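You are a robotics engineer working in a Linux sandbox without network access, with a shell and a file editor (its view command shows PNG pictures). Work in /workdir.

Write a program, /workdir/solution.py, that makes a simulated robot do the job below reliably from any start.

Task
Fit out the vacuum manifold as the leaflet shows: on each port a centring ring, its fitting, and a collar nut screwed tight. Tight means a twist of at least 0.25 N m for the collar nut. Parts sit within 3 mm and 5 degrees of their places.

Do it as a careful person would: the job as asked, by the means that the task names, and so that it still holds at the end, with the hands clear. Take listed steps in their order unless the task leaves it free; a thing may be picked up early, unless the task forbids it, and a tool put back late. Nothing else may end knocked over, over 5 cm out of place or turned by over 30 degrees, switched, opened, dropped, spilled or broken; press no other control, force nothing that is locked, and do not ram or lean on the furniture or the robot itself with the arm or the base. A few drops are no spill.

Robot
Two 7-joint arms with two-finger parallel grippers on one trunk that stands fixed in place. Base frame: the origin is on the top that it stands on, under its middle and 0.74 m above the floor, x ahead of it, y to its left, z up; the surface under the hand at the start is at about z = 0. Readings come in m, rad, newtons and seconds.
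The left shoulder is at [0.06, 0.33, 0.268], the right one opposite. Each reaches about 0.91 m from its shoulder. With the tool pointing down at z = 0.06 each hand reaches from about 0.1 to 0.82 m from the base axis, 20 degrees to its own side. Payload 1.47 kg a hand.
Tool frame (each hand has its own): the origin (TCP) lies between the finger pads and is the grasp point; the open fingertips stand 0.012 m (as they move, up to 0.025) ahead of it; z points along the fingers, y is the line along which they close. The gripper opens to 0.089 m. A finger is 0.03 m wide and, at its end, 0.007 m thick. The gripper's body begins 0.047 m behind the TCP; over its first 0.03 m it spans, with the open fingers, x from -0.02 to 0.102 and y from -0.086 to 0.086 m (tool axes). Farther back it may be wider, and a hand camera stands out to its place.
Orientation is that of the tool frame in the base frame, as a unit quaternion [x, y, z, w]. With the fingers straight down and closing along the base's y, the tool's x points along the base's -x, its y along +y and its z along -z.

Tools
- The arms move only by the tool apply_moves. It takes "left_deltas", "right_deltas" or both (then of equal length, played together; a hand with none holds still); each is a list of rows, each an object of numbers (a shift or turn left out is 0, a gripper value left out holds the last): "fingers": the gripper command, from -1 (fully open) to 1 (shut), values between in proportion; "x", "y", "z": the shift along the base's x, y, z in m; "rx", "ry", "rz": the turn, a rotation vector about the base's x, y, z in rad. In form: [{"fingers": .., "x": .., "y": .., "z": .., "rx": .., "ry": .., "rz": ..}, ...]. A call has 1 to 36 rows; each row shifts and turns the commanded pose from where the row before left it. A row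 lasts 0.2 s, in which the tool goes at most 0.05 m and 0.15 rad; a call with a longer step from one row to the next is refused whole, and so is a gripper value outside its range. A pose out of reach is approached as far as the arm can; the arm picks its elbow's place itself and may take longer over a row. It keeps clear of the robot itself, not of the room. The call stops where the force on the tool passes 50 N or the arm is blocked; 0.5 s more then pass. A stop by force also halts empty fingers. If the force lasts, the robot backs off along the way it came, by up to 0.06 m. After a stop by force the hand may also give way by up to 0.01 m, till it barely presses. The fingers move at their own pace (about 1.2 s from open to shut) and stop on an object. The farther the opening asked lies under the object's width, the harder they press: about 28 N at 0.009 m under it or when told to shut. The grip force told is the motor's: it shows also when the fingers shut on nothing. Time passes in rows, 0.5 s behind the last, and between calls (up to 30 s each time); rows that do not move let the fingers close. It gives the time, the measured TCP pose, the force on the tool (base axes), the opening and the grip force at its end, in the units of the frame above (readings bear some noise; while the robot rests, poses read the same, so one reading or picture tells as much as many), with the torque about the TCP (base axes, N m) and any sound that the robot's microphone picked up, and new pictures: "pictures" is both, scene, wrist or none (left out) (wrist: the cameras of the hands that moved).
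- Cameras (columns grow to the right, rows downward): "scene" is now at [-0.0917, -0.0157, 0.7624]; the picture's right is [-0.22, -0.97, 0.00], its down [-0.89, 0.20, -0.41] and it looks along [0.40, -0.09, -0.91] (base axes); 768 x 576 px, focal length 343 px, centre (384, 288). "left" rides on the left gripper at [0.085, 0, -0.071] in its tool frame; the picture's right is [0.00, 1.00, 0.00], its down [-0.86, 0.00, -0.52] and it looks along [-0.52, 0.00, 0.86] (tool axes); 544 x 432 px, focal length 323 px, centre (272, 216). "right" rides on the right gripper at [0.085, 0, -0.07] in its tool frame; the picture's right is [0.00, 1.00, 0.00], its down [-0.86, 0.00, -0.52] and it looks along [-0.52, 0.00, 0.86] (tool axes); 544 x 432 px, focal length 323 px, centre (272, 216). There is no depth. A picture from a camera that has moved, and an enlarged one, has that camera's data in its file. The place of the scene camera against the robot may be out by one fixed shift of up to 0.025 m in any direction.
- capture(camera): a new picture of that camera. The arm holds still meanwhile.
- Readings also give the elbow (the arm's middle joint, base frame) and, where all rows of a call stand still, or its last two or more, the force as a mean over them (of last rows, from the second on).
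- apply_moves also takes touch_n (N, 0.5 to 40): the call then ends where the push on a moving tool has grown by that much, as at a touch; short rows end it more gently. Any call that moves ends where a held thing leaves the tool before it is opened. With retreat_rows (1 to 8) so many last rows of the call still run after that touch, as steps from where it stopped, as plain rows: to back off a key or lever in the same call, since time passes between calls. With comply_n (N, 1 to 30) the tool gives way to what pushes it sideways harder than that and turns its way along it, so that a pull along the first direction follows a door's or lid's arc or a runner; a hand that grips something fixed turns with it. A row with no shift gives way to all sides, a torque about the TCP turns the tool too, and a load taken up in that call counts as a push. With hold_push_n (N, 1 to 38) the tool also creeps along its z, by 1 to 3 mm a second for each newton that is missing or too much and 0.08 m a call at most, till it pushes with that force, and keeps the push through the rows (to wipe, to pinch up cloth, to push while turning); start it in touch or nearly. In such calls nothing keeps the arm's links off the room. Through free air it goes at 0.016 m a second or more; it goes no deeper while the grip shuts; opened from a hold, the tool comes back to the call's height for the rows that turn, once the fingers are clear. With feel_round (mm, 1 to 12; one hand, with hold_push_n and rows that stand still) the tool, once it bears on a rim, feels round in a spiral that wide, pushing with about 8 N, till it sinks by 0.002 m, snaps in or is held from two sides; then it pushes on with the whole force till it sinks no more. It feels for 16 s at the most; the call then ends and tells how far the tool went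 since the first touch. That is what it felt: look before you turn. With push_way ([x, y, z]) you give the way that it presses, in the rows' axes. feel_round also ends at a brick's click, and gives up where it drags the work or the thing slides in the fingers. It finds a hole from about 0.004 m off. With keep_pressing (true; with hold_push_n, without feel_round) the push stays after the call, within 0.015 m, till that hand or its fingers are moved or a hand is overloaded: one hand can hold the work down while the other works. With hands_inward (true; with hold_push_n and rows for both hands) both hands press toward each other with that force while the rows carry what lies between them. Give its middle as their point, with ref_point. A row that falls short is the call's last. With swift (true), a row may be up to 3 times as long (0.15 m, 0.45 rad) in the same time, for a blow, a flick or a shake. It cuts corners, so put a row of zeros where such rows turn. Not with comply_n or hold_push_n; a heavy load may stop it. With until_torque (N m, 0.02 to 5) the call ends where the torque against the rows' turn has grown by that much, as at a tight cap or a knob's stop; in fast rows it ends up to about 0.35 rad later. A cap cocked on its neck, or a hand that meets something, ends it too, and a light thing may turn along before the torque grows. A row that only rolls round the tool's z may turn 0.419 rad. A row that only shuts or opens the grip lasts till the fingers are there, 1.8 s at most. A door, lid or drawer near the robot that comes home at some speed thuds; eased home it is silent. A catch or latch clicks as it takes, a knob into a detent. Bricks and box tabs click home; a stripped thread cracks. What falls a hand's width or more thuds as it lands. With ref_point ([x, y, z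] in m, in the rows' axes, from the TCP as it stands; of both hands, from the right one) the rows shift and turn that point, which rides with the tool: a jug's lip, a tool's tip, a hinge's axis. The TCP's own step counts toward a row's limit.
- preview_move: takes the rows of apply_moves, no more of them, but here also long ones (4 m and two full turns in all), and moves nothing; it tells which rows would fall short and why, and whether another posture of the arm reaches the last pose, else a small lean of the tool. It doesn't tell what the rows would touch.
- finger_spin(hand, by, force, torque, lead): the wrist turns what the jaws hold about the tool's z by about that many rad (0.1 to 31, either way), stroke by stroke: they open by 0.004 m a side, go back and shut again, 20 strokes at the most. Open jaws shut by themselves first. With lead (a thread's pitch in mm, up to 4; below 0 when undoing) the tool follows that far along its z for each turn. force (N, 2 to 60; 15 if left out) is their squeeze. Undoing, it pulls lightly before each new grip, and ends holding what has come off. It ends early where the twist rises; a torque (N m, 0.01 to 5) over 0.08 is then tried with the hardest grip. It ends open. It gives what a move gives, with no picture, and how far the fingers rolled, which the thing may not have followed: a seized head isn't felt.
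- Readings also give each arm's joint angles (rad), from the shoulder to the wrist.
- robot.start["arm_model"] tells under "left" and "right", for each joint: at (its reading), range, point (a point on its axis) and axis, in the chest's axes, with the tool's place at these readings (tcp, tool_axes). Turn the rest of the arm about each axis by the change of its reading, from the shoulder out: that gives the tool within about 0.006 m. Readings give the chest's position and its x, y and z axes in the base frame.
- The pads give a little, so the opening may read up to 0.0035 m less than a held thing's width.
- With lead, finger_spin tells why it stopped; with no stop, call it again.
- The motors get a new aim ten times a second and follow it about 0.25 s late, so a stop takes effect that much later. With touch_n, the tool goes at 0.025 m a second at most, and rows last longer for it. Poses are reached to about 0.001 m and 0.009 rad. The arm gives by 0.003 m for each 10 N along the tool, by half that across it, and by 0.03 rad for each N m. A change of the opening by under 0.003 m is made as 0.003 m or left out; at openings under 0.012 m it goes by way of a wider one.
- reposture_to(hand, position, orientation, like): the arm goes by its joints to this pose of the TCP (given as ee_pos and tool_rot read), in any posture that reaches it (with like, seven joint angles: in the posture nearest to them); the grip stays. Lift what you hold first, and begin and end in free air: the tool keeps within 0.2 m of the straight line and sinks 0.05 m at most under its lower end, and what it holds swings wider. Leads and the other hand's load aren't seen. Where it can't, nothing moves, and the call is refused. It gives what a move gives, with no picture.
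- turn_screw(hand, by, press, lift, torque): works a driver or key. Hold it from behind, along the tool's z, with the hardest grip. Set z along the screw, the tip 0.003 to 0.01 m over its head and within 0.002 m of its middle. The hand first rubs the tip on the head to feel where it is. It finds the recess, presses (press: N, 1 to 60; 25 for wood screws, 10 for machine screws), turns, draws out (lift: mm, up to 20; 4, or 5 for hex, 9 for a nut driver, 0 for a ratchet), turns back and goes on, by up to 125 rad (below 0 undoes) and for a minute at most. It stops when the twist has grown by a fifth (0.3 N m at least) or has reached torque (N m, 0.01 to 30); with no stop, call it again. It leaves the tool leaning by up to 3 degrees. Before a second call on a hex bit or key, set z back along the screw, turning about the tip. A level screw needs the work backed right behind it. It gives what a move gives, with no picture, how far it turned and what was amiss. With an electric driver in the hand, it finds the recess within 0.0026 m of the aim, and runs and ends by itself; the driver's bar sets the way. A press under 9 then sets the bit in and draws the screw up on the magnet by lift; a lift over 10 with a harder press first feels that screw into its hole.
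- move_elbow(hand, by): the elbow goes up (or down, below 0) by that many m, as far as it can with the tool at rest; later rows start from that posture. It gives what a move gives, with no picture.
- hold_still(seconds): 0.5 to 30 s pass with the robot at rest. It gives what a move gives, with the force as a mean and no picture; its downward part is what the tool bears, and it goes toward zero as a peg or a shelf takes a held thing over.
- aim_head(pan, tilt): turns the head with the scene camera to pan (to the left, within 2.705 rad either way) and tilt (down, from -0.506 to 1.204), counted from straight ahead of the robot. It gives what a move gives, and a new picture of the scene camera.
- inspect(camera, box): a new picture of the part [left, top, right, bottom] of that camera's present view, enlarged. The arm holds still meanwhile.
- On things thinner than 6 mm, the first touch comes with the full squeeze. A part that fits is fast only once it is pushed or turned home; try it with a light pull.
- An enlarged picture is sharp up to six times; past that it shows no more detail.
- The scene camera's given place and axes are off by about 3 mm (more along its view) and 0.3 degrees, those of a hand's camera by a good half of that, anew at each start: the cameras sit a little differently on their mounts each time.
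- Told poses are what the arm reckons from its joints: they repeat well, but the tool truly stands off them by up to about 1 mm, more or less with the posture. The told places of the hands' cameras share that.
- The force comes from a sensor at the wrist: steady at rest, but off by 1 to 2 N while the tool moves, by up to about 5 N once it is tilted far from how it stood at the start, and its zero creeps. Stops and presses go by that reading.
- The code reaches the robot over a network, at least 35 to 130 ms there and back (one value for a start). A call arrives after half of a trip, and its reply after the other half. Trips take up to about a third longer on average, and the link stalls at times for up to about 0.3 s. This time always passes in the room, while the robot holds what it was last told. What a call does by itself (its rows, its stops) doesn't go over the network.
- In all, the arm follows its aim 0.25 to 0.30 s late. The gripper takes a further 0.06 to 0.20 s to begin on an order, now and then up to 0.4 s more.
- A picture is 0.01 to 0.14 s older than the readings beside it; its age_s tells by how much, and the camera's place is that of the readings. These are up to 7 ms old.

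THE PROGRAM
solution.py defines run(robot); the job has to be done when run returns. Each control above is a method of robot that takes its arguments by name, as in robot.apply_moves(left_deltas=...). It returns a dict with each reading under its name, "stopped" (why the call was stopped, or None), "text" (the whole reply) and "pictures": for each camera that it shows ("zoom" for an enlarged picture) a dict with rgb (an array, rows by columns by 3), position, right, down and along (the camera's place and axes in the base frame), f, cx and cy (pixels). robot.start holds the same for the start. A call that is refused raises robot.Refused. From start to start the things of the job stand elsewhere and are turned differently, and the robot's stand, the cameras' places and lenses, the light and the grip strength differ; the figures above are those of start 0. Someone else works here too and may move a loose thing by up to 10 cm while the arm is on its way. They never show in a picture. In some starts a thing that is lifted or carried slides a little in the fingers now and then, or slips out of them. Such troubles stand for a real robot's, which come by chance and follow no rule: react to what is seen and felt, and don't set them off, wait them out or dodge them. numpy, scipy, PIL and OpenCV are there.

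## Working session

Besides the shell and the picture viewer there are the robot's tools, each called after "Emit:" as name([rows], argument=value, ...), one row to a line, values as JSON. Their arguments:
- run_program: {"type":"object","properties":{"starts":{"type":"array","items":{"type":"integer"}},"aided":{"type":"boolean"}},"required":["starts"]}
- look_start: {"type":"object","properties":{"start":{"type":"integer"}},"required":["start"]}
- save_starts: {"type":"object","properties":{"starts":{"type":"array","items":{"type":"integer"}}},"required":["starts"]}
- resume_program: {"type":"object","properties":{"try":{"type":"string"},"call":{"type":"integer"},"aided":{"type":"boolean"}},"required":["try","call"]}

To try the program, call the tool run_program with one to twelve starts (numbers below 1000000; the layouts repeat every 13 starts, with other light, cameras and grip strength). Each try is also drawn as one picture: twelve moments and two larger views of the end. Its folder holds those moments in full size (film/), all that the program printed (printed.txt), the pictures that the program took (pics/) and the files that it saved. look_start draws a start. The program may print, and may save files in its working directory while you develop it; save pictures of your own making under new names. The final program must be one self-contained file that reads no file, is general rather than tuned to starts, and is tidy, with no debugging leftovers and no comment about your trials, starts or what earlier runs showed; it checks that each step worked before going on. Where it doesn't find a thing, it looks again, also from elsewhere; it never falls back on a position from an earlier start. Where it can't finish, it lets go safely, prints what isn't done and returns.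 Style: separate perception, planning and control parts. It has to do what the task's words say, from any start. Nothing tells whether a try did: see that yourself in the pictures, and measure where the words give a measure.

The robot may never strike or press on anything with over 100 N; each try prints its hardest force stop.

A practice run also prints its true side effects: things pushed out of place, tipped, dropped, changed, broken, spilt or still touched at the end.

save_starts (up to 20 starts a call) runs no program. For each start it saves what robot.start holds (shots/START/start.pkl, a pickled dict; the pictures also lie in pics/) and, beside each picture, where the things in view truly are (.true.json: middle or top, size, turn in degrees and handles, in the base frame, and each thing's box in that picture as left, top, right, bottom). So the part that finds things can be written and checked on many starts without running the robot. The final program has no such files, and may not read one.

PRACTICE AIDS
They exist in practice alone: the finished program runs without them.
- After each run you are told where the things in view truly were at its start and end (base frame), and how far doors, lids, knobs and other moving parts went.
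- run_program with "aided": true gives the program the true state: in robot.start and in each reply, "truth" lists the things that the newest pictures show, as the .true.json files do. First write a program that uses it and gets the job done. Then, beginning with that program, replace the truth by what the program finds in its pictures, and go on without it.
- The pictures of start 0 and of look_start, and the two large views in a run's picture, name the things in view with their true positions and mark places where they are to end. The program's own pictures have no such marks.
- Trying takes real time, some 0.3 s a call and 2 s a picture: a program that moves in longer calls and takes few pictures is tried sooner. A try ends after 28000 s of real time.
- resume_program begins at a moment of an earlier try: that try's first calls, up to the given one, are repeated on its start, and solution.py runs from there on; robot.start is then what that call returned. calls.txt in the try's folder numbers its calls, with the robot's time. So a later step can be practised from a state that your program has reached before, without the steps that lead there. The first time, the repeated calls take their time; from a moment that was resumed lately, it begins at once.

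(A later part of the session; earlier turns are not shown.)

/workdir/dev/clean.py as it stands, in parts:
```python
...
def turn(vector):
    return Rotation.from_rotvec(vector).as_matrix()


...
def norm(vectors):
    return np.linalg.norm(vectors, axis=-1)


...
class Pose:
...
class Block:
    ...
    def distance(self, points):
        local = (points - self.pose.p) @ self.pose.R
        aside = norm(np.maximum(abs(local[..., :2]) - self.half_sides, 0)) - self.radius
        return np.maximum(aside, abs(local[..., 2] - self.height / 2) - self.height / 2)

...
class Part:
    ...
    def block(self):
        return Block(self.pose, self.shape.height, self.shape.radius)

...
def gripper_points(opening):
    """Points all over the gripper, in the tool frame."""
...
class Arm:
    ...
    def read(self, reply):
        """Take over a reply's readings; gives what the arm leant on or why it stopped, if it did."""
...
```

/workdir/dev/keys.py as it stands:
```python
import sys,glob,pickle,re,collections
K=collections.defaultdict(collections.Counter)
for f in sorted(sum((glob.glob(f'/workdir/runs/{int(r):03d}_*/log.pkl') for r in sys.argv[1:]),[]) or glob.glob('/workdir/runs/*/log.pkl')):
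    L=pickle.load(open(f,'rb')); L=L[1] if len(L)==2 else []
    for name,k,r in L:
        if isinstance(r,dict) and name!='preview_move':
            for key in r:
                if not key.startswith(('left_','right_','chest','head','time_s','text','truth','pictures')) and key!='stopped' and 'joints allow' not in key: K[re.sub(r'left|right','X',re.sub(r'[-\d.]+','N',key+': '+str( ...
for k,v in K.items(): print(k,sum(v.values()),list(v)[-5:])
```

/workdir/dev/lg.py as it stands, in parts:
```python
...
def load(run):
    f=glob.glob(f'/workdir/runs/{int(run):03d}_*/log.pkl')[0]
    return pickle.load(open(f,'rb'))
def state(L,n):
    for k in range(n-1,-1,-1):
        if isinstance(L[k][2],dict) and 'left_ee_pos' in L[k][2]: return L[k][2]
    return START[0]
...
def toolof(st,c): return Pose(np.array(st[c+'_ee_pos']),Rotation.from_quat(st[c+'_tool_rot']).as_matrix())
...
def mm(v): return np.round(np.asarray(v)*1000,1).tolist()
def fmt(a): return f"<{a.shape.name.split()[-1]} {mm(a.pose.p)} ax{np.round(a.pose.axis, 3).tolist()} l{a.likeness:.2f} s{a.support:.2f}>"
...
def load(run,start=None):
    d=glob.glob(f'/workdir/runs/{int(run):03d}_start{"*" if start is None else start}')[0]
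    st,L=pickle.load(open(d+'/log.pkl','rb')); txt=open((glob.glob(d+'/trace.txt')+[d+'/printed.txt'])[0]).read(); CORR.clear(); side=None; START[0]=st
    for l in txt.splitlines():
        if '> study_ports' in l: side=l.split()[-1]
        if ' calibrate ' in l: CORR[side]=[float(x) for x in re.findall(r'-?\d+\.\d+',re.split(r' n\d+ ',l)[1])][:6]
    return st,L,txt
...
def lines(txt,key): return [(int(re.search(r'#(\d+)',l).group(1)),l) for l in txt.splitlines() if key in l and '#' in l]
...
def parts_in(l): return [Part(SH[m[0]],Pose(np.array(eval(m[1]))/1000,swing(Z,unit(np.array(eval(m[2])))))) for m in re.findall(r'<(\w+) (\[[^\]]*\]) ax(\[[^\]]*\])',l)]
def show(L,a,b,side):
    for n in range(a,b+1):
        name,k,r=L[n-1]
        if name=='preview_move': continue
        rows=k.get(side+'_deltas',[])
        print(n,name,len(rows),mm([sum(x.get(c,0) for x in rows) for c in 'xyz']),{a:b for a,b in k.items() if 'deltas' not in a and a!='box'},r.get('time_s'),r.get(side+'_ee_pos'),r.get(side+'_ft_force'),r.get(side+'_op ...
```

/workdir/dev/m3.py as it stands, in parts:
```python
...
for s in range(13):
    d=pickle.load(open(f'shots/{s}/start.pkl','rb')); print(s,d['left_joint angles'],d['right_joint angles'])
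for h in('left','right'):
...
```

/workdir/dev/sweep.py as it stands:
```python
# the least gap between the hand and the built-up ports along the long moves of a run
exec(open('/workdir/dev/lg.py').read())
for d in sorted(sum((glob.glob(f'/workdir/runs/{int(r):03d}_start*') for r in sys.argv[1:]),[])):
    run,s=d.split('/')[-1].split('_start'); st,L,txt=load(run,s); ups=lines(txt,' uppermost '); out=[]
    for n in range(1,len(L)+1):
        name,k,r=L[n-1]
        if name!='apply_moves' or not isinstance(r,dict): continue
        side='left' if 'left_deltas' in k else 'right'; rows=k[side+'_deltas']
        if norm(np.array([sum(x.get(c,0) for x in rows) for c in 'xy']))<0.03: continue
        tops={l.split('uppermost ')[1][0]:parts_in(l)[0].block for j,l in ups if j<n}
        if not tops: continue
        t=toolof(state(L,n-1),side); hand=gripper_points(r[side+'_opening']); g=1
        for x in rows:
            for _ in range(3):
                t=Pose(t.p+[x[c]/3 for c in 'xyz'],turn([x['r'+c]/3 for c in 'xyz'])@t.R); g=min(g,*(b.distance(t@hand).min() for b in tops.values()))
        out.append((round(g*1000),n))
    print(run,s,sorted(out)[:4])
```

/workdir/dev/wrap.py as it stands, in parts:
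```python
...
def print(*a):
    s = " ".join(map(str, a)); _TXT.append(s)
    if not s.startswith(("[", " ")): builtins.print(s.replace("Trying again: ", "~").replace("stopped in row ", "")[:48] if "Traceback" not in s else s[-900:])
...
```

Emit:
run_program(starts=[51,53,44,45,46,50], aided=true)

```text
start 51: the program ran to its end; ended at 754 s after 283 calls; force stops 0; side effects: none; picture: runs/030_start51/film.png
truly, at the start (base frame, m): centring ring middle [0.442, -0.125, 0.007], turned 45.0 degrees; vent plug middle [0.145, -0.173, 0.024], turned -38.0 degrees; centring ring middle [0.367, -0.147, 0.007], turned 59.0 degrees; vacuum sensor middle [0.216, -0.223, 0.026], turned -79.0 degrees; centring ring middle [0.13, -0.061, 0.007], turned -97.0 degrees; hose nozzle middle [0.325, -0.322, 0.024], turned 44.0 degrees; collar nut middle [0.372, -0.585, 0.013], turned -154.0 degrees; collar nut middle [0.085, -0.571, 0.013], turned 155.0 degrees; hand nut middle [0.26, 0.126, 0.084], turned -90.0 degrees; scrap tray middle [0.29, -0.013, 0.018], turned -90.0 degrees; leaflet middle [0.539, 0.172, 0.133], turned -90.0 degrees; pump cover middle [0.26, 0.172, 0.077], turned -90.0 degrees; leaflet middle [0.575, -0.392, 0.133], turned -97.0 degrees; bearing plate middle [0.26, 0.172, 0.061], turned -90.0 degrees; wear plate middle [0.26, 0.172, 0.052], turned -90.0 degrees; hand nut middle [0.26, 0.218, 0.084], turned -90.0 degrees
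truly, at the end (base frame, m): centring ring middle [0.26, -0.408, 0.079], turned -5.0 degrees; vent plug middle [0.26, -0.317, 0.106], turned -97.0 degrees; centring ring middle [0.26, -0.318, 0.079], turned 29.0 degrees; vacuum sensor middle [0.26, -0.408, 0.108], turned -139.0 degrees; hose nozzle middle [0.259, -0.498, 0.106], turned -18.0 degrees; collar nut middle [0.26, -0.408, 0.08], turned -144.0 degrees; collar nut middle [0.26, -0.498, 0.08], turned -174.0 degrees; collar nut middle [0.26, -0.318, 0.08], turned 41.0 degrees; hand nut middle [0.26, 0.218, 0.084], turned -90.0 degrees
~the centring ring is no longer where it was.
The manifold is fitted out.
sim 753.5 real 1057 cpu 81 calls 283 pics 77

start 53: the program ran to its end; ended at 755 s after 323 calls; force stops 0; side effects: none; picture: runs/030_start53/film.png
truly, at the start (base frame, m): centring ring middle [0.262, -0.199, 0.007], turned 146.0 degrees; vent plug middle [0.18, -0.326, 0.024], turned -93.0 degrees; centring ring middle [0.129, -0.118, 0.007], turned 113.0 degrees; vacuum sensor middle [0.435, -0.096, 0.026], turned 166.0 degrees; centring ring middle [0.367, -0.276, 0.007], turned -28.0 degrees; hose nozzle middle [0.136, -0.487, 0.024], turned 136.0 degrees; collar nut middle [0.363, -0.515, 0.013], turned -55.0 degrees; collar nut middle [0.118, -0.588, 0.013], turned 42.0 degrees; collar nut middle [0.392, -0.367, 0.013], turned 76.0 degrees; leaflet middle [0.539, 0.172, 0.133], turned -90.0 degrees; stem thermometer middle [0.2, -0.769, 0.049], turned -90.0 degrees; stirrer gland middle [0.262, -0.769, 0.077], turned -90.0 degrees; thermometer pocket middle [0.138, -0.769, 0.05], turned -90.0 degrees; hand nut middle [0.26, 0.126, 0.084], turned -90.0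 degrees; scrap tray middle [0.29, -0.013, 0.018], turned -90.0 degrees; pump cover middle [0.26, 0.172, 0.077], turned -90.0 degrees
truly, at the end (base frame, m): vent plug middle [0.26, -0.318, 0.106], turned -95.0 degrees; vacuum sensor middle [0.26, -0.408, 0.108], turned 115.0 degrees; hose nozzle middle [0.26, -0.499, 0.106], turned 157.0 degrees; collar nut middle [0.26, -0.408, 0.08], turned -59.0 degrees; collar nut middle [0.26, -0.498, 0.08], turned 76.0 degrees; collar nut middle [0.26, -0.318, 0.08], turned 72.0 degrees; hand nut middle [0.26, 0.218, 0.084], turned -90.0 degrees
~9 (right hand): the held thing left the tool; t
The manifold is fitted out.
sim 754.7 real 1043 cpu 63 calls 323 pics 66

start 44: the program ran to its end; ended at 789 s after 310 calls; force stops 0; side effects: none; picture: runs/030_start44/film.png
truly, at the start (base frame, m): centring ring middle [0.189, 0.211, 0.007], turned -29.0 degrees; vent plug middle [0.27, 0.141, 0.024], turned 60.0 degrees; centring ring middle [0.096, -0.056, 0.007], turned 179.0 degrees; vacuum sensor middle [0.355, -0.04, 0.026], turned -50.0 degrees; centring ring middle [0.158, -0.001, 0.007], turned 144.0 degrees; hose nozzle middle [0.362, 0.158, 0.024], turned 67.0 degrees; collar nut middle [0.157, -0.258, 0.013], turned -28.0 degrees; collar nut middle [0.402, -0.295, 0.013], turned -176.0 degrees; collar nut middle [0.371, -0.113, 0.013], turned -18.0 degrees; paddle stirrer middle [0.475, -0.565, 0.09], turned -90.0 degrees; leaflet middle [0.587, -0.087, 0.133], turned -95.0 degrees
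truly, at the end (base frame, m): vent plug middle [0.26, -0.017, 0.106], turned 50.0 degrees; vacuum sensor middle [0.26, -0.108, 0.108], turned -50.0 degrees; hose nozzle middle [0.261, -0.198, 0.106], turned 43.0 degrees; collar nut middle [0.26, -0.198, 0.08], turned -108.0 degrees; collar nut middle [0.26, -0.108, 0.08], turned -132.0 degrees; collar nut middle [0.26, -0.018, 0.08], turned -34.0 degrees; hand nut middle [0.26, 0.518, 0.084], turned -90.0 degrees; stirrer gland middle [0.262, -0.469, 0.077], turned -90.0 degrees; stem thermometer middle [0.2, -0.469, 0.049], turned -90.0 degrees; pump cover middle [0.26, 0.472, 0.077], turned -90.0 degrees; hand nut middle [0.26, 0.426, 0.084], turned -90.0 degrees; bearing plate middle [0.26, 0.472, 0.061], turned -90.0 degrees; wear plate middle [0.26, 0.472, 0.052], turned -90.0 degrees; thermometer pocket middle [0.138, -0.469, 0.05], turned -90.0 degrees; glass kettle middle [0.303, -0.725, 0.07], turned -90.0 degrees; gland cap middle [0.3, -0.58, 0.007], turned -90.0 degrees
The manifold is fitted out.
sim 789.2 real 1019 cpu 57 calls 310 pics 63

start 45: the program ran to its end; ended at 1000 s after 339 calls; force stops 0; side effects: none; picture: runs/030_start45/film.png
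truly, at the start (base frame, m): centring ring middle [0.06, -0.08, 0.007], turned 71.0 degrees; vent plug middle [0.35, 0.132, 0.024], turned -2.0 degrees; centring ring middle [0.265, 0.029, 0.007], turned -91.0 degrees; vacuum sensor middle [0.313, -0.046, 0.026], turned 47.0 degrees; centring ring middle [0.095, 0.119, 0.007], turned -166.0 degrees; hose nozzle middle [0.079, -0.157, 0.024], turned -97.0 degrees; collar nut middle [0.326, -0.343, 0.013], turned 173.0 degrees; collar nut middle [0.243, -0.364, 0.013], turned 75.0 degrees; collar nut middle [0.362, -0.182, 0.013], turned -43.0 degrees; leaflet middle [0.535, -0.194, 0.133], turned -93.0 degrees; paddle stirrer middle [0.425, -0.615, 0.09], turned -90.0 degrees; scrap tray middle [0.24, 0.237, 0.018], turned -90.0 degrees
truly, at the end (base frame, m): vent plug middle [0.211, -0.068, 0.106], turned 0.0 degrees; vacuum sensor middle [0.21, -0.158, 0.108], turned 44.0 degrees; hose nozzle middle [0.21, -0.249, 0.106], turned -83.0 degrees; collar nut middle [0.21, -0.068, 0.08], turned -112.0 degrees; collar nut middle [0.21, -0.248, 0.08], turned -156.0 degrees; collar nut middle [0.21, -0.158, 0.08], turned -106.0 degrees; stirrer gland middle [0.212, -0.519, 0.077], turned -90.0 degrees; hand nut middle [0.21, 0.468, 0.084], turned -90.0 degrees; stem thermometer middle [0.15, -0.519, 0.049], turned -90.0 degrees; pump cover middle [0.21, 0.422, 0.077], turned -90.0 degrees; thermometer pocket middle [0.088, -0.519, 0.05], turned -90.0 degrees; paddle stirrer middle [0.425, -0.615, 0.09], turned -90.0 degrees; gland cap middle [0.25, -0.63, 0.007], turned -90.0 degrees; glass kettle middle [0.253, -0.775, 0.07], turned -90.0 degrees; head plate middle [0.102, -0.645, 0.022], turned 90.0 degrees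; leaflet middle [0.489, 0.422, 0.133], turned -90.0 degrees
~4 (right hand): the held thing left the tool; t
~5 (right hand): the held thing left the tool; t
~the right arm fell short of its goal.
The manifold is fitted out.
sim 1000.0 real 1310 cpu 60 calls 339 pics 74

start 46: the program ran to its end; ended at 905 s after 333 calls; force stops 0; side effects: none; picture: runs/030_start46/film.png
truly, at the start (base frame, m): centring ring middle [0.35, -0.035, 0.007], turned -161.0 degrees; vent plug middle [0.362, -0.218, 0.024], turned -19.0 degrees; centring ring middle [0.359, 0.029, 0.007], turned 57.0 degrees; vacuum sensor middle [0.211, 0.076, 0.026], turned -31.0 degrees; centring ring middle [0.026, 0.097, 0.007], turned -108.0 degrees; hose nozzle middle [0.266, 0.18, 0.024], turned -34.0 degrees; collar nut middle [0.155, -0.128, 0.013], turned 26.0 degrees; collar nut middle [0.328, -0.302, 0.013], turned -35.0 degrees; collar nut middle [0.499, -0.359, 0.013], turned 167.0 degrees; glass kettle middle [0.303, -0.725, 0.07], turned -90.0 degrees; leaflet middle [0.528, -0.09, 0.133], turned -94.0 degrees; stirrer gland middle [0.262, -0.469, 0.077], turned -90.0 degrees; gland cap middle [0.3, -0.58, 0.007], turned -90.0 degrees; stem thermometer middle [0.2, -0.469, 0.049], turned -90.0 degrees; head plate middle [0.152, -0.595, 0.022], turned 90.0 degrees; paddle stirrer middle [0.475, -0.565, 0.09], turned -90.0 degrees
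truly, at the end (base frame, m): vent plug middle [0.26, -0.018, 0.106], turned -22.0 degrees; vacuum sensor middle [0.261, -0.108, 0.108], turned -34.0 degrees; hose nozzle middle [0.26, -0.198, 0.106], turned -68.0 degrees; collar nut middle [0.26, -0.018, 0.08], turned 85.0 degrees; collar nut middle [0.26, -0.198, 0.08], turned 29.0 degrees; collar nut middle [0.26, -0.108, 0.08], turned 138.0 degrees; hand nut middle [0.26, 0.518, 0.084], turned -90.0 degrees; stirrer gland middle [0.262, -0.469, 0.077], turned -90.0 degrees; stem thermometer middle [0.2, -0.469, 0.049], turned -90.0 degrees; pump cover middle [0.26, 0.472, 0.077], turned -90.0 degrees; hand nut middle [0.26, 0.426, 0.084], turned -90.0 degrees; bearing plate middle [0.26, 0.472, 0.061], turned -90.0 degrees; wear plate middle [0.26, 0.472, 0.052], turned -90.0 degrees; thermometer pocket middle [0.138, -0.469, 0.05], turned -90.0 degrees; glass kettle middle [0.303, -0.725, 0.07], turned -90.0 degrees; gland cap middle [0.3, -0.58, 0.007], turned -90.0 degrees
~6 (right hand): the held thing left the tool; t
The manifold is fitted out.
sim 904.6 real 1206 cpu 68 calls 333 pics 72

start 50: the program ran to its end; ended at 718 s after 303 calls; force stops 0; side effects: none; picture: runs/030_start50/film.png
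truly, at the start (base frame, m): centring ring middle [0.399, -0.063, 0.007], turned -87.0 degrees; vent plug middle [0.166, 0.112, 0.024], turned 148.0 degrees; centring ring middle [0.392, 0.019, 0.007], turned 65.0 degrees; vacuum sensor middle [0.191, 0.183, 0.026], turned 127.0 degrees; centring ring middle [0.47, 0.171, 0.007], turned 52.0 degrees; hose nozzle middle [0.153, -0.039, 0.024], turned 149.0 degrees; collar nut middle [0.212, -0.32, 0.013], turned 175.0 degrees; collar nut middle [0.365, -0.298, 0.013], turned -16.0 degrees; collar nut middle [0.342, -0.161, 0.013], turned -153.0 degrees; leaflet middle [0.579, -0.106, 0.133], turned -91.0 degrees; stirrer gland middle [0.262, -0.469, 0.077], turned -90.0 degrees; stem thermometer middle [0.2, -0.469, 0.049], turned -90.0 degrees; paddle stirrer middle [0.475, -0.565, 0.09], turned -90.0 degrees; scrap tray middle [0.29, 0.287, 0.018], turned -90.0 degrees
truly, at the end (base frame, m): vent plug middle [0.26, -0.017, 0.106], turned 148.0 degrees; vacuum sensor middle [0.261, -0.107, 0.108], turned 108.0 degrees; hose nozzle middle [0.26, -0.197, 0.106], turned 170.0 degrees; collar nut middle [0.26, -0.198, 0.08], turned -128.0 degrees; collar nut middle [0.26, -0.108, 0.08], turned 1.0 degrees; collar nut middle [0.26, -0.018, 0.08], turned 173.0 degrees; hand nut middle [0.26, 0.518, 0.084], turned -90.0 degrees; stirrer gland middle [0.262, -0.469, 0.077], turned -90.0 degrees; stem thermometer middle [0.2, -0.469, 0.049], turned -90.0 degrees; pump cover middle [0.26, 0.472, 0.077], turned -90.0 degrees; hand nut middle [0.26, 0.426, 0.084], turned -90.0 degrees; bearing plate middle [0.26, 0.472, 0.061], turned -90.0 degrees; wear plate middle [0.26, 0.472, 0.052], turned -90.0 degrees; thermometer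 pocket middle [0.138, -0.469, 0.05], turned -90.0 degrees; glass kettle middle [0.303, -0.725, 0.07], turned -90.0 degrees; gland cap middle [0.3, -0.58, 0.007], turned -90.0 degrees
The manifold is fitted out.
sim 718.4 real 930 cpu 38 calls 303 pics 59
```

```bash
cd /workdir && python3 dev/keys.py 030; python3 dev/sweep.py 030; cat dev/tr.sh; grep -n "Trying\|set_down\|STOP" runs/030_start45/trace.txt | cut -c1-220
```

```text
taken:  198 ['30:45', '30:46', '30:50', '30:51', '30:53']
N times; it has an f, cx and cy of its own:  213 ['30:45', '30:46', '30:50', '30:51', '30:53']
X hand out of reach, approached as far as the arm can: row N 97 ['30:45', '30:46', '30:50', '30:51', '30:53']
stopped in row N (X hand): the force on the tool changed by as much as was asked; the commanded pose now lies on the row's line, a 34 ['30:45', '30:46', '30:50', '30:51', '30:53']
fingers rolled: N 35 ['30:45', '30:46', '30:50', '30:51', '30:53']
strokes: N 35 ['30:45', '30:46', '30:50', '30:51', '30:53']
stopped in row N (X hand): the held thing X the tool; the commanded pose is now the measured one 5 ['30:45', '30:46', '30:53']
X hand out of reach, approached as far as the arm can: row N (row N: the arm would meet the robot's body; short by N m and N rad) 1 ['30:45']
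heard: thud 1 ['30:53']
030 44 [(4, 275), (17, 199), (20, 216), (22, 294)]
030 45 [(5, 193), (17, 157), (22, 204), (27, 249)]
030 46 [(18, 286), (24, 170), (25, 140), (25, 230)]
030 50 [(13, 265), (16, 195), (18, 186), (22, 169)]
030 51 [(9, 184), (15, 194), (19, 159), (22, 205)]
030 53 [(17, 99), (19, 107), (21, 209), (22, 261)]
#!/bin/bash
# tr.sh RUN START FROM TO : compact trace
python3 - "$@" <<'PY'
import sys,re,glob
run,s,a,b=map(int,sys.argv[1:5]); skip=sys.argv[5:] or ['confirm']
n=0; last=None; k=0
for l in open(f'/workdir/runs/{run:03d}_start{s}/trace.txt').read().splitlines():
    m=re.match(r'\[\d+ #(\d+)\]\s*',l)
    if m: n=int(m.group(1)); l=f"{n} "+l[m.end():]
    if not a<=n<=b or any(x in l for x in skip+['back_off','fingers rolled','strokes:']) or l.rstrip().endswith('look  -> .') or ('STOP' in l and 'left the tool' in l): continue
    if 'PREVIEW' in l: l='  P '+l.split()[1]+' '+re.sub(r'.*\(row \d+: ([^;]*).*',r'\1',l)
    l=re.sub(r'(?<=[\[ ])(-?\d{2,})\.\d(?=[,\]])',r'\1',l).replace('-0.0,','0.0,').replace(' ax[0.0, 0.0, 1.0]','').replace(' l1.00 s1.00','').replace(', ',',').replace('Trying again: ','~').replace('approach  -> <goal','go').replace('; the commanded pose is now the measured one','')
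    l=re.sub(r'(\.\d\d)\d(?=[,\]])',r'\1',l)
    if l==last: k+=1; continue
    if k: print('   x',k+1)
    k=0; last=l; print(l[:170])
PY
30:[92 #60]    STOP apply_moves stopped in row 1 (left hand): the held thing left the tool; the commanded pose is now the measured one
96:[287 #181]    STOP apply_moves stopped in row 4 (right hand): the held thing left the tool; the commanded pose is now the measured one
97:Trying again: stopped in row 4 (right hand): the held thing left the tool; the commanded pose is now the measured one.
132:[501 #244]    STOP finger_spin the twist at the wrist rose to the torque asked for
151:[627 #271]    STOP finger_spin the twist at the wrist rose to the torque asked for
162:[646 #283]    STOP apply_moves stopped in row 5 (right hand): the held thing left the tool; the commanded pose is now the measured one
163:Trying again: stopped in row 5 (right hand): the held thing left the tool; the commanded pose is now the measured one.
191:Trying again: the right arm fell short of its goal.
200:[991 #334]    STOP finger_spin the twist at the wrist rose to the torque asked for
```

```bash
cd /workdir && bash dev/tr.sh 30 45 50 70; echo ...; bash dev/tr.sh 30 45 175 205; echo ...; bash dev/tr.sh 30 45 275 340; cat dev/sweep.py; cat dev/lg.py
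```

```text
52 go left [209,-158,230] st[-1.27,0.51,0.23,0.0,0.0,-1.7] c0.40> 
53 calibrate <pose [209,-158,0.0]> -> <pose [210,-158,0.0]> n11 [0.1,1.5,1.8] [0.6,-0.3,-0.2]
53 > pick_up [<ring [59,-81,-0.0] l0.99 s0.98>,<ring [264,28,-0.0] l0.98 s0.97>,<ring [96,119,0.0] l0.90 s0.98>]
55 go left [264,28,27] st[-0.98,0.36,0.03,0.0,0.0,-0.94] c0.06> 
62 grip left <ring [265,28,-0.0] l0.98 s0.97> -> True tcp[265,28,28] F[-0.2,0.0,0.7] op0.0329 sq2.3 held<ring [265,28,0.4] ax[-0.00,0.00,1.0]>
63 > put_on 0
65 go left [210,-68,99] st[-1.21,0.43,0.1,0.0,0.0,-0.88] c0.00> 
66 find_held <pose [210,-68,153]> <ring [-0.2,0.0,27] ax[0.0,0.0,-1.0]> 0.0329 -> <ring [0.3,-0.3,27] ax[0.0,0.0,-1.0] l1.00 s0.95> 
66 line_up 0 <port [210,-68,60]> -> <port [210,-68,60] l0.98 s0.92> 
68 lower_onto <port [210,-68,60] l0.98 s0.92> -> True tcp[210,-67,100] F[-0.3,0.0,0.1] op0.0329 sq2.4 held<ring [210,-68,73] ax[0.00,-0.00,1.0]>
...
175 look  -> . -sensor
180 grip right <nozzle [79,-157,0.0] l0.93 s0.86> -> True tcp[79,-159,44] F[0.5,0.1,-0.2] op0.0161 sq23.3 held<nozzle [79,-157,0.1] ax[0.0,-0.00,1.0]>
~stopped in row 4 (right hand): the held thing left the tool.
183 find_held <pose [80,-154,93]> <nozzle [6.6,0.0,44] ax[-0.09,0.0,-0.99]> 0.0000 -> <nozzle [23,2.3,50] ax[-0.53,0.0,-0.84] l1.00 s0.23> 
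183 > lose <nozzle [80,-152,48] ax[0.00,0.00,1.0]>
187 look  -> . +<nozzle [79,-150,-0.0] l0.97 s0.81> -nozzle cpu3.0
187 > pick_up [<nozzle [79,-150,-0.0] l0.97 s0.81>]
  P left the arm would meet the other arm
194 go left [79,-150,45] st[-1.53,0.48,0.04,0.0,0.0,1.18] c0.31>  cpu2.6
200 grip left <nozzle [79,-150,-0.0] l0.97 s0.81> -> True tcp[79,-149,44] F[0.1,0.1,0.4] op0.0161 sq22.5 held<nozzle [80,-150,0.0] ax[-0.01,0.0,1.0]>
201 > put_on 2
204 go left [209,-248,126] st[-1.32,0.6,0.13,0.0,0.0,1.14] c0.00> 
205 find_held <pose [210,-247,180]> <nozzle [0.7,0.0,44] ax[-0.00,0.0,-1.0]> 0.0161 -> <nozzle [0.6,-0.1,44] ax[-0.00,0.0,-1.0] l1.00 s0.97> 
205 line_up 2 <ring [210,-248,72]> -> <ring [210,-248,72] l0.88 s0.95> 
...
276 go right [242,-365,29] st[-0.19,0.19,0.03,0.0,0.0,-1.55] c0.06> 
277 look  -> . -nut
282 grip right <nut [242,-364,0.0] l0.99 s0.93> -> True tcp[243,-364,29] F[0.3,0.6,0.5] op0.0496 sq22.9 held<nut [242,-364,0.3] ax[0.00,0.0,1.0]>
~stopped in row 5 (right hand): the held thing left the tool.
285 find_held <pose [242,-364,90]> <nut [0.4,0.0,29] ax[0.0,0.0,-1.0]> 0.0000 -> <nut [8.7,-1.5,38] ax[-0.42,0.0,-0.90] l1.00 s0.19> 
285 > lose <nut [242,-364,60] ax[-0.00,0.00,1.0]>
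287 look  -> . +<nut [243,-361,0.0] l0.87 s0.92> -nut
287 > pick_up [<nut [243,-361,0.0] l0.87 s0.92>]
290 go right [243,-361,29] st[-0.17,0.19,0.03,0.0,0.0,-0.7] c0.02> 
296 grip right <nut [243,-361,0.0] l0.87 s0.92> -> True tcp[243,-361,29] F[1.0,0.5,-0.3] op0.0499 sq22.5 held<nut [243,-361,0.1] ax[0.00,0.00,1.0]>
297 > put_on 2
300 go right [210,-248,96] st[0.5,0.17,0.1,0.0,0.0,0.72] c0.00> 
301 find_held <pose [209,-249,209]> <nut [0.2,0.0,29] ax[-0.00,0.0,-1.0]> 0.0499 -> <nut [0.5,0.4,29] ax[-0.00,0.0,-1.0] l1.00 s0.84> 
301 line_up 2 <nozzle [210,-248,82]> -> <nozzle [209,-248,82] l0.94 s0.87> 
305 lower_onto <nozzle [209,-248,82] l0.94 s0.87> -> True tcp[210,-248,103] F[0.0,1.6,-0.8] op0.0496 sq22.3 held<nut [210,-248,73] ax[0.00,-0.00,1.0]>
308 uppermost 2 -> <nut [209,-248,72] ax[0.00,0.00,1.0] l0.80 s0.92> home[210,-248]
308 > turn_nut 2 <nut [209,-248,72] ax[0.00,0.00,1.0] l0.80 s0.92> 1
311 go right [210,-248,102] st[0.5,0.17,0.1,0.0,0.0,0.02] c0.00> 
317 spin right 25.0000 0.4500 -> False tcp[210,-247,105] F[0.5,0.5,-0.8] op0.0747 sq0.0
318 spin right 25.0000 0.4500 -> False tcp[209,-247,106] F[0.4,0.4,-0.9] op0.0735 sq0.1
319 spin right 25.0000 0.4500 -> False tcp[209,-248,105] F[0.7,0.4,-1.0] op0.0747 sq0.2
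~the right arm fell short of its goal.
321 look  -> . +<nut [209,-248,72] ax[0.00,0.00,1.0] l0.80 s0.92> -nut
322 uppermost 2 -> <nut [209,-247,68] ax[-0.00,-0.00,1.0] l0.81 s0.95> home[210,-248]
322 > turn_nut 2 <nut [209,-247,68] ax[-0.00,-0.00,1.0] l0.81 s0.95> 1
325 go right [210,-248,98] st[0.5,0.17,0.1,0.0,0.0,-2.24] c0.00> 
333 spin right 25.0000 0.4500 -> False tcp[210,-247,97] F[0.4,0.6,-1.5] op0.0741 sq0.1
334 STOP finger_spin the twist at the wrist rose to the torque asked for
334 spin right 25.0000 0.4500 -> True tcp[210,-247,97] F[0.6,0.5,-1.5] op0.0741 sq0.0
336 uppermost 2 -> <nut [209,-248,67] ax[0.00,0.00,1.0] l0.78 s0.89> home[210,-248]
336 > finish 
The manifold is fitted out.
sim 1000.0 real 1310 cpu 60 calls 339 pics 74
# the least gap between the hand and the built-up ports along the long moves of a run
exec(open('/workdir/dev/lg.py').read())
for d in sorted(sum((glob.glob(f'/workdir/runs/{int(r):03d}_start*') for r in sys.argv[1:]),[])):
    run,s=d.split('/')[-1].split('_start'); st,L,txt=load(run,s); ups=lines(txt,' uppermost '); out=[]
    for n in range(1,len(L)+1):
        name,k,r=L[n-1]
        if name!='apply_moves' or not isinstance(r,dict): continue
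        side='left' if 'left_deltas' in k else 'right'; rows=k[side+'_deltas']
        if norm(np.array([sum(x.get(c,0) for x in rows) for c in 'xy']))<0.03: continue
        tops={l.split('uppermost ')[1][0]:parts_in(l)[0].block for j,l in ups if j<n}
        if not tops: continue
        t=toolof(state(L,n-1),side); hand=gripper_points(r[side+'_opening']); g=1
        for x in rows:
            for _ in range(3):
                t=Pose(t.p+[x[c]/3 for c in 'xyz'],turn([x['r'+c]/3 for c in 'xyz'])@t.R); g=min(g,*(b.distance(t@hand).min() for b in tops.values()))
        out.append((round(g*1000),n))
    print(run,s,sorted(out)[:4])
import sys,json,pickle,time,glob
sys.path.insert(0,'/workdir/dev'); from clean import *; import clean as S
def load(run):
    f=glob.glob(f'/workdir/runs/{int(run):03d}_*/log.pkl')[0]
    return pickle.load(open(f,'rb'))
def state(L,n):
    for k in range(n-1,-1,-1):
        if isinstance(L[k][2],dict) and 'left_ee_pos' in L[k][2]: return L[k][2]
    return START[0]
START=[None]
def toolof(st,c): return Pose(np.array(st[c+'_ee_pos']),Rotation.from_quat(st[c+'_tool_rot']).as_matrix())
def pic(L,n):
    name,k,r=L[n-1]; p=dict(next(iter(r['pictures'].values()))); p['rgb']=cv2.imdecode(p['rgb'],1); return p
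def getview(L,n,corr=None):
    """view of call number n (1-based); gives view, tool, opening"""
    name,k,r=L[n-1]; c=k['camera']; st=state(L,n); eye=Eye()
    if corr is not None: eye.correction=Pose(np.array(corr[:3])/1000,turn(np.array(corr[3:])/1000))
    hi=lambda j: next(iter(L[j-1][2]['pictures'].values()))['position'][2]>0.2
    for j in range(n,0,-1):
        if L[j-1][0]=='capture' and L[j-1][1]['camera']==c and hi(j)==hi(n):
            b=bench_colour(pic(L,j)['rgb'])
            if b is not None: eye.benches=dict(lit=b,shaded=b); break
    return eye.view(pic(L,n),toolof(st,c),st[c+'_opening'],True),toolof(st,c),st[c+'_opening']
def draw(v,parts=(),txt='',gamma=.7,mask=True):
    im=(255*(v.rgb/255.)**gamma); 
    if mask: im[~v.open]=im[~v.open]*0.75+(0,20,0)
    im=im.astype(np.uint8)
    for part,col in zip(parts,[(255,0,0),(0,255,0),(0,255,255),(255,0,255)]*5):
        for q in traced(v,part.shape,part.pose)[1]: cv2.circle(im,(int(round(q[0])),int(round(q[1]))),1 if v.camera.f>500 else 0,col,-1)
    cv2.putText(im,txt,(2,14),0,0.5,(255,255,0)); return im
def tile(ims,cols,out='/workdir/view/a.png',s=1):
    ims=[cv2.resize(i,None,fx=s,fy=s,interpolation=cv2.INTER_AREA) for i in ims]
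    h=max(i.shape[0] for i in ims); w=max(i.shape[1] for i in ims); rows=-(-len(ims)//cols)
    M=np.zeros((rows*h,cols*w,3),np.uint8)
    for k,i in enumerate(ims): M[k//cols*h:k//cols*h+i.shape[0],k%cols*w:k%cols*w+i.shape[1]]=i
    cv2.imwrite(out,M[...,::-1])
def truth(L,n,name=None,near=None,r=0.05):
    return [(t['name'],t['centre'],t['tilt']) for t in L[n-1][2].get('truth',[]) if (name is None or name in t['name']) and (near is None or norm(level(np.array(t['centre'])-near))<r)]
def mm(v): return np.round(np.asarray(v)*1000,1).tolist()
def fmt(a): return f"<{a.shape.name.split()[-1]} {mm(a.pose.p)} ax{np.round(a.pose.axis, 3).tolist()} l{a.likeness:.2f} s{a.support:.2f}>"
import re
def load(run,start=None):
    d=glob.glob(f'/workdir/runs/{int(run):03d}_start{"*" if start is None else start}')[0]
    st,L=pickle.load(open(d+'/log.pkl','rb')); txt=open((glob.glob(d+'/trace.txt')+[d+'/printed.txt'])[0]).read(); CORR.clear(); side=None; START[0]=st
    for l in txt.splitlines():
        if '> study_ports' in l: side=l.split()[-1]
        if ' calibrate ' in l: CORR[side]=[float(x) for x in re.findall(r'-?\d+\.\d+',re.split(r' n\d+ ',l)[1])][:6]
    return st,L,txt
CORR={}
_gv=getview
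def getview(L,n): return _gv(L,n,CORR.get(L[n-1][1]['camera']))
def lines(txt,key): return [(int(re.search(r'#(\d+)',l).group(1)),l) for l in txt.splitlines() if key in l and '#' in l]
SH={s.name.split()[-1]:s for s in (*LOOSE_SHAPES,PORT)}
def parts_in(l): return [Part(SH[m[0]],Pose(np.array(eval(m[1]))/1000,swing(Z,unit(np.array(eval(m[2])))))) for m in re.findall(r'<(\w+) (\[[^\]]*\]) ax(\[[^\]]*\])',l)]
def show(L,a,b,side):
    for n in range(a,b+1):
        name,k,r=L[n-1]
        if name=='preview_move': continue
        rows=k.get(side+'_deltas',[])
        print(n,name,len(rows),mm([sum(x.get(c,0) for x in rows) for c in 'xyz']),{a:b for a,b in k.items() if 'deltas' not in a and a!='box'},r.get('time_s'),r.get(side+'_ee_pos'),r.get(side+'_ft_force'),r.get(side+'_opening'),(r['stopped'] or '')[:75],[(t['name'][-6:],t['centre'],t['tilt']) for t in r.get('truth',[]) if t['centre'][2]>0.07 and t['name'] in [s.name for s in LOOSE_SHAPES] and norm(level(np.array(t['centre'])-state(L,n)[side+'_ee_pos']))<0.03])
```

```bash
cd /workdir && cat > /tmp/a.py <<'E'
exec(open('/workdir/dev/lg.py').read())
st,L,txt=load(30,45)
for n in (316,317,318,319,320,333,334):
    name,k,r=L[n-1]; print(n,name,r['time_s'],r['right_joint angles'],r['right_elbow'],r['stopped'],[(a,b) for a,b in r.items() if a in('fingers rolled','strokes')], [a for a in r if len(a)>25])
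    print('   ',r['text'][-250:].replace('\n',' | '))
show(L,188,194,'right');show(L,188,194,'left')
st,L,txt=load(30,44)
show(L,270,277,'right');show(L,270,277,'left')
E
python3 /tmp/a.py; bash dev/tr.sh 30 44 262 280
```

```text
316 apply_moves 698.4 [1.218, -1.501, -0.916, 3.115, -0.92, 1.518, 0.679] [-0.0011, -0.617, 0.3211] None [] ["right joints allow a turn about the tool's z of"]
    .518, 0.679] | right_elbow: [-0.0011, -0.617, 0.3211] | right joints allow a turn about the tool's z of: [2.618, -2.793] | chest position: [0.0, -0.0001, 0.268] | chest axes: [[1.0, 0.0, 0.0], [0.0, 1.0, 0.0], [0.0, 0.0, 1.0]] | head pan, tilt: [-0.201, 1.175]
317 finger_spin 758.7 [0.719, -1.143, -0.323, 3.161, -0.318, 1.14, 3.063] [-0.1141, -0.5049, 0.4351] None [('fingers rolled', 3.054), ('strokes', 9)] []
    -1.143, -0.323, 3.161, -0.318, 1.14, 3.063] | right_elbow: [-0.1141, -0.5049, 0.4351] | chest position: [0.0, -0.0001, 0.268] | chest axes: [[1.0, 0.0, 0.0], [0.0, 1.0, 0.0], [0.0, 0.0, 1.0]] | head pan, tilt: [-0.201, 1.175] | fingers rolled: 3.054 | strokes: 9
318 finger_spin 820.8 [0.745, -1.166, -0.372, 3.161, -0.358, 1.157, 2.971] [-0.1111, -0.5138, 0.428] None [('fingers rolled', 5.568), ('strokes', 8)] []
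    -1.166, -0.372, 3.161, -0.358, 1.157, 2.971] | right_elbow: [-0.1111, -0.5138, 0.428] | chest position: [0.0, -0.0001, 0.268] | chest axes: [[1.0, 0.0, 0.0], [0.0, 1.0, 0.0], [0.0, 0.0, 1.0]] | head pan, tilt: [-0.201, 1.175] | fingers rolled: 5.568 | strokes: 8
319 finger_spin 881.6 [0.784, -1.182, -0.417, 3.161, -0.414, 1.171, 3.026] [-0.104, -0.524, 0.423] None [('fingers rolled', 4.555), ('strokes', 8)] []
    , -1.182, -0.417, 3.161, -0.414, 1.171, 3.026] | right_elbow: [-0.104, -0.524, 0.423] | chest position: [0.0, -0.0001, 0.268] | chest axes: [[1.0, 0.0, 0.0], [0.0, 1.0, 0.0], [0.0, 0.0, 1.0]] | head pan, tilt: [-0.201, 1.175] | fingers rolled: 4.555 | strokes: 8
320 apply_moves 883.0 [0.696, -1.218, -0.194, 3.023, -0.182, 1.342, 2.909] [-0.1309, -0.503, 0.4169] None [] ['right hand out of reach, approached as far as the arm can', "right joints allow a turn about the tool's z of"]
     meet the robot's body; short by 0.011 m and 0.0 rad) | right joints allow a turn about the tool's z of: [0.0, -5.411] | chest position: [0.0, -0.0001, 0.268] | chest axes: [[1.0, 0.0, 0.0], [0.0, 1.0, 0.0], [0.0, 0.0, 1.0]] | head pan, tilt: [-0.201, 1.175]
333 finger_spin 968.3 [0.988, -1.286, -0.698, 3.161, -0.71, 1.272, 2.972] [-0.06, -0.574, 0.389] None [('fingers rolled', 5.899), ('strokes', 9)] []
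    88, -1.286, -0.698, 3.161, -0.71, 1.272, 2.972] | right_elbow: [-0.06, -0.574, 0.389] | chest position: [0.0, -0.0001, 0.268] | chest axes: [[1.0, 0.0, 0.0], [0.0, 1.0, 0.0], [0.0, 0.0, 1.0]] | head pan, tilt: [-0.201, 1.175] | fingers rolled: 5.899 | strokes: 9
334 finger_spin 991.1 [1.227, -1.525, -0.963, 3.121, -0.963, 1.534, 0.22] [0.002, -0.619, 0.3107] the twist at the wrist rose to the torque asked for [('fingers rolled', 0.017), ('strokes', 2)] []
    0.002, -0.619, 0.3107] | chest position: [0.0, -0.0001, 0.268] | chest axes: [[1.0, 0.0, 0.0], [0.0, 1.0, 0.0], [0.0, 0.0, 1.0]] | head pan, tilt: [-0.201, 1.175] | fingers rolled: 0.017 | strokes: 2 | stopped: the twist at the wrist rose to the torque asked for
188 move_elbow 0 [0, 0, 0] {'hand': 'right', 'by': 0.2} 294.4 [0.08, -0.1547, 0.093] [0.7, 0.1, -0.2] 0.0  []
190 apply_moves 27 [166.5, -410.4, 267.0] {} 300.7 [0.246, -0.565, 0.3596] [0.6, 0.1, -0.3] 0.0  []
193 apply_moves 0 [0, 0, 0] {} 310.9 [0.2464, -0.5646, 0.3596] [0.7, 0.1, -0.1] 0.0  []
194 apply_moves 0 [0, 0, 0] {} 311.9 [0.2464, -0.5646, 0.3596] [0.7, 0.1, -0.3] 0.0  []
188 move_elbow 0 [0, 0, 0] {'hand': 'right', 'by': 0.2} 294.4 [0.2458, 0.5653, 0.3584] [0.1, -0.1, 0.2] 0.0505  []
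190 apply_moves 0 [0, 0, 0] {} 300.7 [0.2458, 0.5653, 0.3584] [0.0, -0.1, 0.4] 0.0505  []
193 apply_moves 36 [-166.4, -715.9, -266.2] {} 310.9 [0.0795, -0.1508, 0.0924] [-0.1, 0.2, 0.4] 0.0304  []
194 apply_moves 2 [0.0, 0.0, 0.0] {} 311.9 [0.0797, -0.1506, 0.0926] [0.2, 0.1, 0.4] 0.0304  []
270 move_elbow 0 [0, 0, 0] {'hand': 'left', 'by': 0.2} 636.3 [0.2472, -0.5651, 0.3603] [-1.1, 0.6, -0.3] 0.0747  []
275 apply_moves 0 [0, 0, 0] {} 648.8 [0.2471, -0.5652, 0.3603] [-1.0, 1.0, -0.1] 0.0747  []
276 apply_moves 0 [0, 0, 0] {} 649.8 [0.2472, -0.5651, 0.3603] [-0.9, 0.9, -0.3] 0.0747  []
277 capture 0 [0, 0, 0] {'camera': 'left'} None None None None  []
270 move_elbow 0 [0, 0, 0] {'hand': 'left', 'by': 0.2} 636.3 [0.2463, 0.5631, 0.3592] [0.0, -0.1, -0.2] 0.0495  []
275 apply_moves 36 [-80.8, -818.7, -268.2] {} 648.8 [0.1649, -0.2554, 0.0913] [0.4, 0.3, -0.1] 0.0636  []
276 apply_moves 2 [0.0, -0.0, 0.0] {} 649.8 [0.165, -0.2552, 0.0915] [0.3, -0.2, -0.6] 0.0636  []
277 capture 0 [0, 0, 0] {'camera': 'left'} None None None None  []
263 spin right 25.0000 0.4500 -> False tcp[259,-108,96] F[-1.2,0.7,-0.1] op0.0744 sq0.2
264 STOP finger_spin the twist at the wrist rose to the torque asked for
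264 spin right 25.0000 0.4500 -> True tcp[260,-108,96] F[-1.2,0.7,-0.2] op0.0747 sq0.1
266 uppermost 1 -> <nut [259,-107,66] ax[0.00,-0.00,1.0] l0.74 s0.91> home[260,-107]
266 > pick_up [<nut [160,-255,0.0] l0.82 s0.88>]
  P left the arm would meet the other arm
   x 3
276 go left [159,-255,29] st[-1.4,0.59,0.03,-0.1,0.02,1.4] c0.73>  cpu3.2
277 look  -> . -nut
```

```bash
cd /workdir && cat > /tmp/a.py <<'E'
exec(open('/workdir/dev/lg.py').read())
for s,n in ((44,275),(45,193),(51,184)):
    st,L,txt=load(30,s); ups=lines(txt,' uppermost ')
    name,k,r=L[n-1]; side='left' if 'left_deltas' in k else 'right'; rows=k[side+'_deltas']
    tops={l.split('uppermost ')[1][0]:parts_in(l)[0] for j,l in ups if j<n}
    print(s,n,side,[fmt(p) for p in tops.values()],state(L,n-1)[side+'_opening'],r[side+'_opening'])
    t=toolof(state(L,n-1),side); hand=gripper_points(r[side+'_opening'])
    for i,x in enumerate(rows):
        for _ in range(3):
            t=Pose(t.p+[x[c]/3 for c in 'xyz'],turn([x['r'+c]/3 for c in 'xyz'])@t.R)
            d,key,j=min((b.block.distance(t@hand).min(),key,b.block.distance(t@hand).argmin()) for key,b in tops.items())
            if d<0.02: print('  ',i,mm(t.p),round(d*1000),key,mm(hand[j]),mm(t@hand[j]))
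E
python3 /tmp/a.py; grep -h -B3 "spin " runs/0{23,27,30}_start*/trace.txt | grep -v STOP | awk '/rolled/{r=$NF} /strokes/{s=$NF} /spin /{print $4, $9 $10, r, s, $8}' | sort | awk '{print}' | grep False | head -80 | column -c 200
```

```text
44 275 left ['<nut [259.3, -17.9, 67.0] ax[0.003, -0.005, 1.0] l1.00 s1.00>', '<nut [259.4, -107.7, 66.7] ax[0.005, -0.002, 1.0] l1.00 s1.00>', '<nozzle [260.2, -198.0, 82.4] ax[-0.001, 0.004, 1.0] l1.00 s1.00>'] 0.0495 0.0636
   31 [254.8, -163.5, 166.4] 15 2 [15.5, 31.8, 20.0] [268.3, -195.8, 145.8]
   31 [249.4, -171.2, 160.6] 10 2 [15.5, 31.8, 20.0] [262.9, -203.5, 139.9]
   32 [243.0, -178.5, 154.8] 4 2 [15.5, 31.8, 20.0] [256.5, -210.7, 134.1]
   32 [236.5, -185.8, 149.0] 5 2 [15.5, 31.8, 20.0] [250.0, -218.0, 128.2]
   32 [230.0, -193.1, 143.2] 13 2 [15.5, 31.8, 6.7] [244.6, -225.1, 135.6]
   33 [223.6, -200.4, 137.4] 18 2 [15.5, -31.8, -6.6] [239.8, -168.6, 142.4]
   33 [217.1, -207.7, 131.6] 17 2 [15.5, -31.8, -6.6] [233.4, -175.9, 136.6]
   33 [210.7, -214.9, 125.8] 17 2 [15.5, -31.8, -20.0] [228.1, -183.1, 144.0]
   35 [173.0, -248.8, 96.8] 20 2 [89.0, -14.0, -62.0] [267.7, -234.8, 149.8]
45 193 left ['<plug [211.2, -69.0, 83.0] ax[0.003, -0.004, 1.0] l1.00 s1.00>', '<sensor [209.8, -158.6, 82.1] ax[0.001, -0.002, 1.0] l1.00 s1.00>', '<ring [210.3, -248.5, 71.5] ax[-0.001, 0.001, 1.0] l1.00 s1.00>'] 0.0505 0.0304
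   30 [196.1, -110.7, 173.9] 15 1 [15.5, 15.2, 24.5] [210.7, -126.7, 149.4]
   30 [189.2, -113.9, 168.7] 10 1 [15.5, 22.2, 24.5] [203.0, -137.2, 144.3]
   31 [182.3, -117.2, 163.6] 5 1 [15.5, 22.2, 24.5] [195.7, -140.7, 139.2]
   31 [175.5, -120.4, 158.5] 8 1 [15.5, 22.2, 24.5] [188.4, -144.2, 134.1]
   31 [168.6, -123.7, 153.4] 13 1 [15.5, 22.2, 24.5] [181.1, -147.7, 129.0]
   32 [161.3, -126.3, 148.3] 19 1 [15.5, 22.2, 24.5] [173.4, -150.5, 123.9]
51 184 right ['<plug [260.1, -317.3, 83.4] ax[0.013, -0.002, 1.0] l1.00 s1.00>', '<sensor [260.1, -407.4, 82.1] ax[0.005, -0.003, 1.0] l1.00 s1.00>', '<ring [259.5, -497.1, 71.7] ax[0.003, -0.001, 1.0] l1.00 s1.00>'] 0.0409 0.0301
   32 [323.5, -321.6, 122.2] 19 0 [14.0, -37.0, -23.5] [289.0, -341.0, 145.8]
   32 [323.5, -321.6, 107.1] 19 0 [14.0, -37.0, -31.5] [289.0, -341.0, 138.6]
   32 [323.5, -321.6, 92.0] 9 0 [26.0, -26.0, -47.0] [286.9, -324.8, 139.0]
   33 [323.5, -321.6, 92.0] 9 0 [26.0, -26.0, -47.0] [286.9, -324.8, 139.0]
   33 [323.5, -321.6, 92.0] 9 0 [26.0, -26.0, -47.0] [286.9, -324.8, 139.0]
   33 [323.5, -321.6, 92.0] 9 0 [26.0, -26.0, -47.0] [286.9, -324.8, 139.0]bash: column: command not found
```

```bash
cd /workdir && cat > dev/spins.py <<'E'
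exec(open('/workdir/dev/lg.py').read())
for d in sorted(sum((glob.glob(f'/workdir/runs/{int(r):03d}_start*') for r in sys.argv[1:]),[])):
    run,s=d.split('/')[-1].split('_start')
    try: st,L,txt=load(run,s)
    except Exception: continue
    out=[]
    for n,(name,k,r) in enumerate(L):
        if name=='finger_spin' and isinstance(r,dict):
            h=k['hand']; p=np.array(r[h+'_ee_pos']); rad=norm(p[:2]-(0.06,0.33 if h=='left' else -0.33))
            if L[n-1][0]!='finger_spin': out.append(f"| {h[0]} r{rad:.2f} j4 {r[h+'_joint angles'][3]:.2f}")
            out.append(f"{r['fingers rolled']:.1f}/{r['strokes']}"+('T' if r['stopped'] else ''))
    print(run,s,' '.join(out))
E
python3 dev/spins.py 20 21 22 23 24 25 27 30
```

```text
023 20 | r r0.37 j4 2.57 18.5/7 0.6/2T | r r0.30 j4 2.79 18.9/7 0.3/2T | r r0.24 j4 2.96 17.5/7 1.4/3T
023 21 | l r0.40 j4 2.39 17.1/6 2.0/3T | r r0.30 j4 2.79 17.6/7 1.9/3T | r r0.24 j4 2.99 19.1/8T
023 24 | r r0.37 j4 2.57 18.3/7 0.9/2T | r r0.30 j4 2.78 19.5/7 0.3/2T | l r0.56 j4 1.80 18.7/8T
023 27 | r r0.20 j4 3.09 17.6/7 1.5/3T | r r0.22 j4 3.05 18.0/7 2.6/3T | r r0.26 j4 2.91 17.6/7 1.4/3T
023 28 | l r0.45 j4 2.31 18.4/8T | r r0.26 j4 2.90 19.2/7 0.1/2T | r r0.22 j4 3.06 18.5/8T
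023 29 | r r0.37 j4 2.58 19.3/8T | r r0.30 j4 2.80 17.6/7 2.5/3T
024 29 
025 29 
025 31 
025 32 
025 33 
025 34 
025 35 | l r0.40 j4 2.46 17.1/6 3.0/5T | l r0.48 j4 2.16 19.0/8T | l r0.56 j4 1.79 18.0/7 1.3/3T
025 38 | r r0.20 j4 3.11 18.5/7 0.7/2T | r r0.21 j4 3.06 18.7/7 0.8/2T | r r0.26 j4 2.91 18.2/7 0.7/2T
025 40 | r r0.20 j4 3.11 17.5/7 1.5/3T | r r0.21 j4 3.07 18.7/8T | r r0.26 j4 2.91 17.6/7 1.4/3T
027 102 | r r0.37 j4 2.57 16.6/6 2.4/3T | r r0.30 j4 2.79 17.8/7 2.1/3T | l r0.56 j4 1.79 19.4/8T
027 29 | r r0.37 j4 2.56 19.4/7 0.0/2T | r r0.30 j4 2.79 18.9/7 4.5/5T | r r0.24 j4 2.99 19.2/8T
027 31 | r r0.37 j4 2.56 17.3/7 2.1/3T | l r0.48 j4 2.16 19.0/8T | l r0.56 j4 1.77 18.2/7 0.8/2T
027 32 
027 33 | l r0.40 j4 2.48 19.1/8T
027 34 
030 44 | r r0.37 j4 2.55 17.3/7 2.1/3T | r r0.30 j4 2.78 17.1/6 2.0/3T | l r0.56 j4 1.78 18.7/7 0.1/2T
030 45 | r r0.30 j4 2.78 19.0/7 3.2/4T | r r0.23 j4 3.01 20.1/8T | r r0.17 j4 3.16 3.1/9 5.6/8 4.6/8 | r r0.17 j4 3.16 5.9/9 0.0/2T
030 46 | l r0.40 j4 2.47 17.1/6 2.1/3T | r r0.30 j4 2.79 19.5/7 5.3/5T | l r0.56 j4 1.79 18.3/7 0.8/2T
030 50 | l r0.40 j4 2.48 18.5/7 0.4/2T | r r0.30 j4 2.79 17.6/7 2.0/3T | l r0.56 j4 1.79 18.9/8T
030 51 | r r0.20 j4 3.11 18.2/7 2.7/5T | r r0.21 j4 3.07 18.6/8T | r r0.26 j4 2.91 18.3/7 0.5/2T
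030 53 | r r0.20 j4 3.11 17.5/7 1.3/3T | r r0.21 j4 3.07 19.2/8T | r r0.26 j4 2.91 18.0/7 1.1/2T
```

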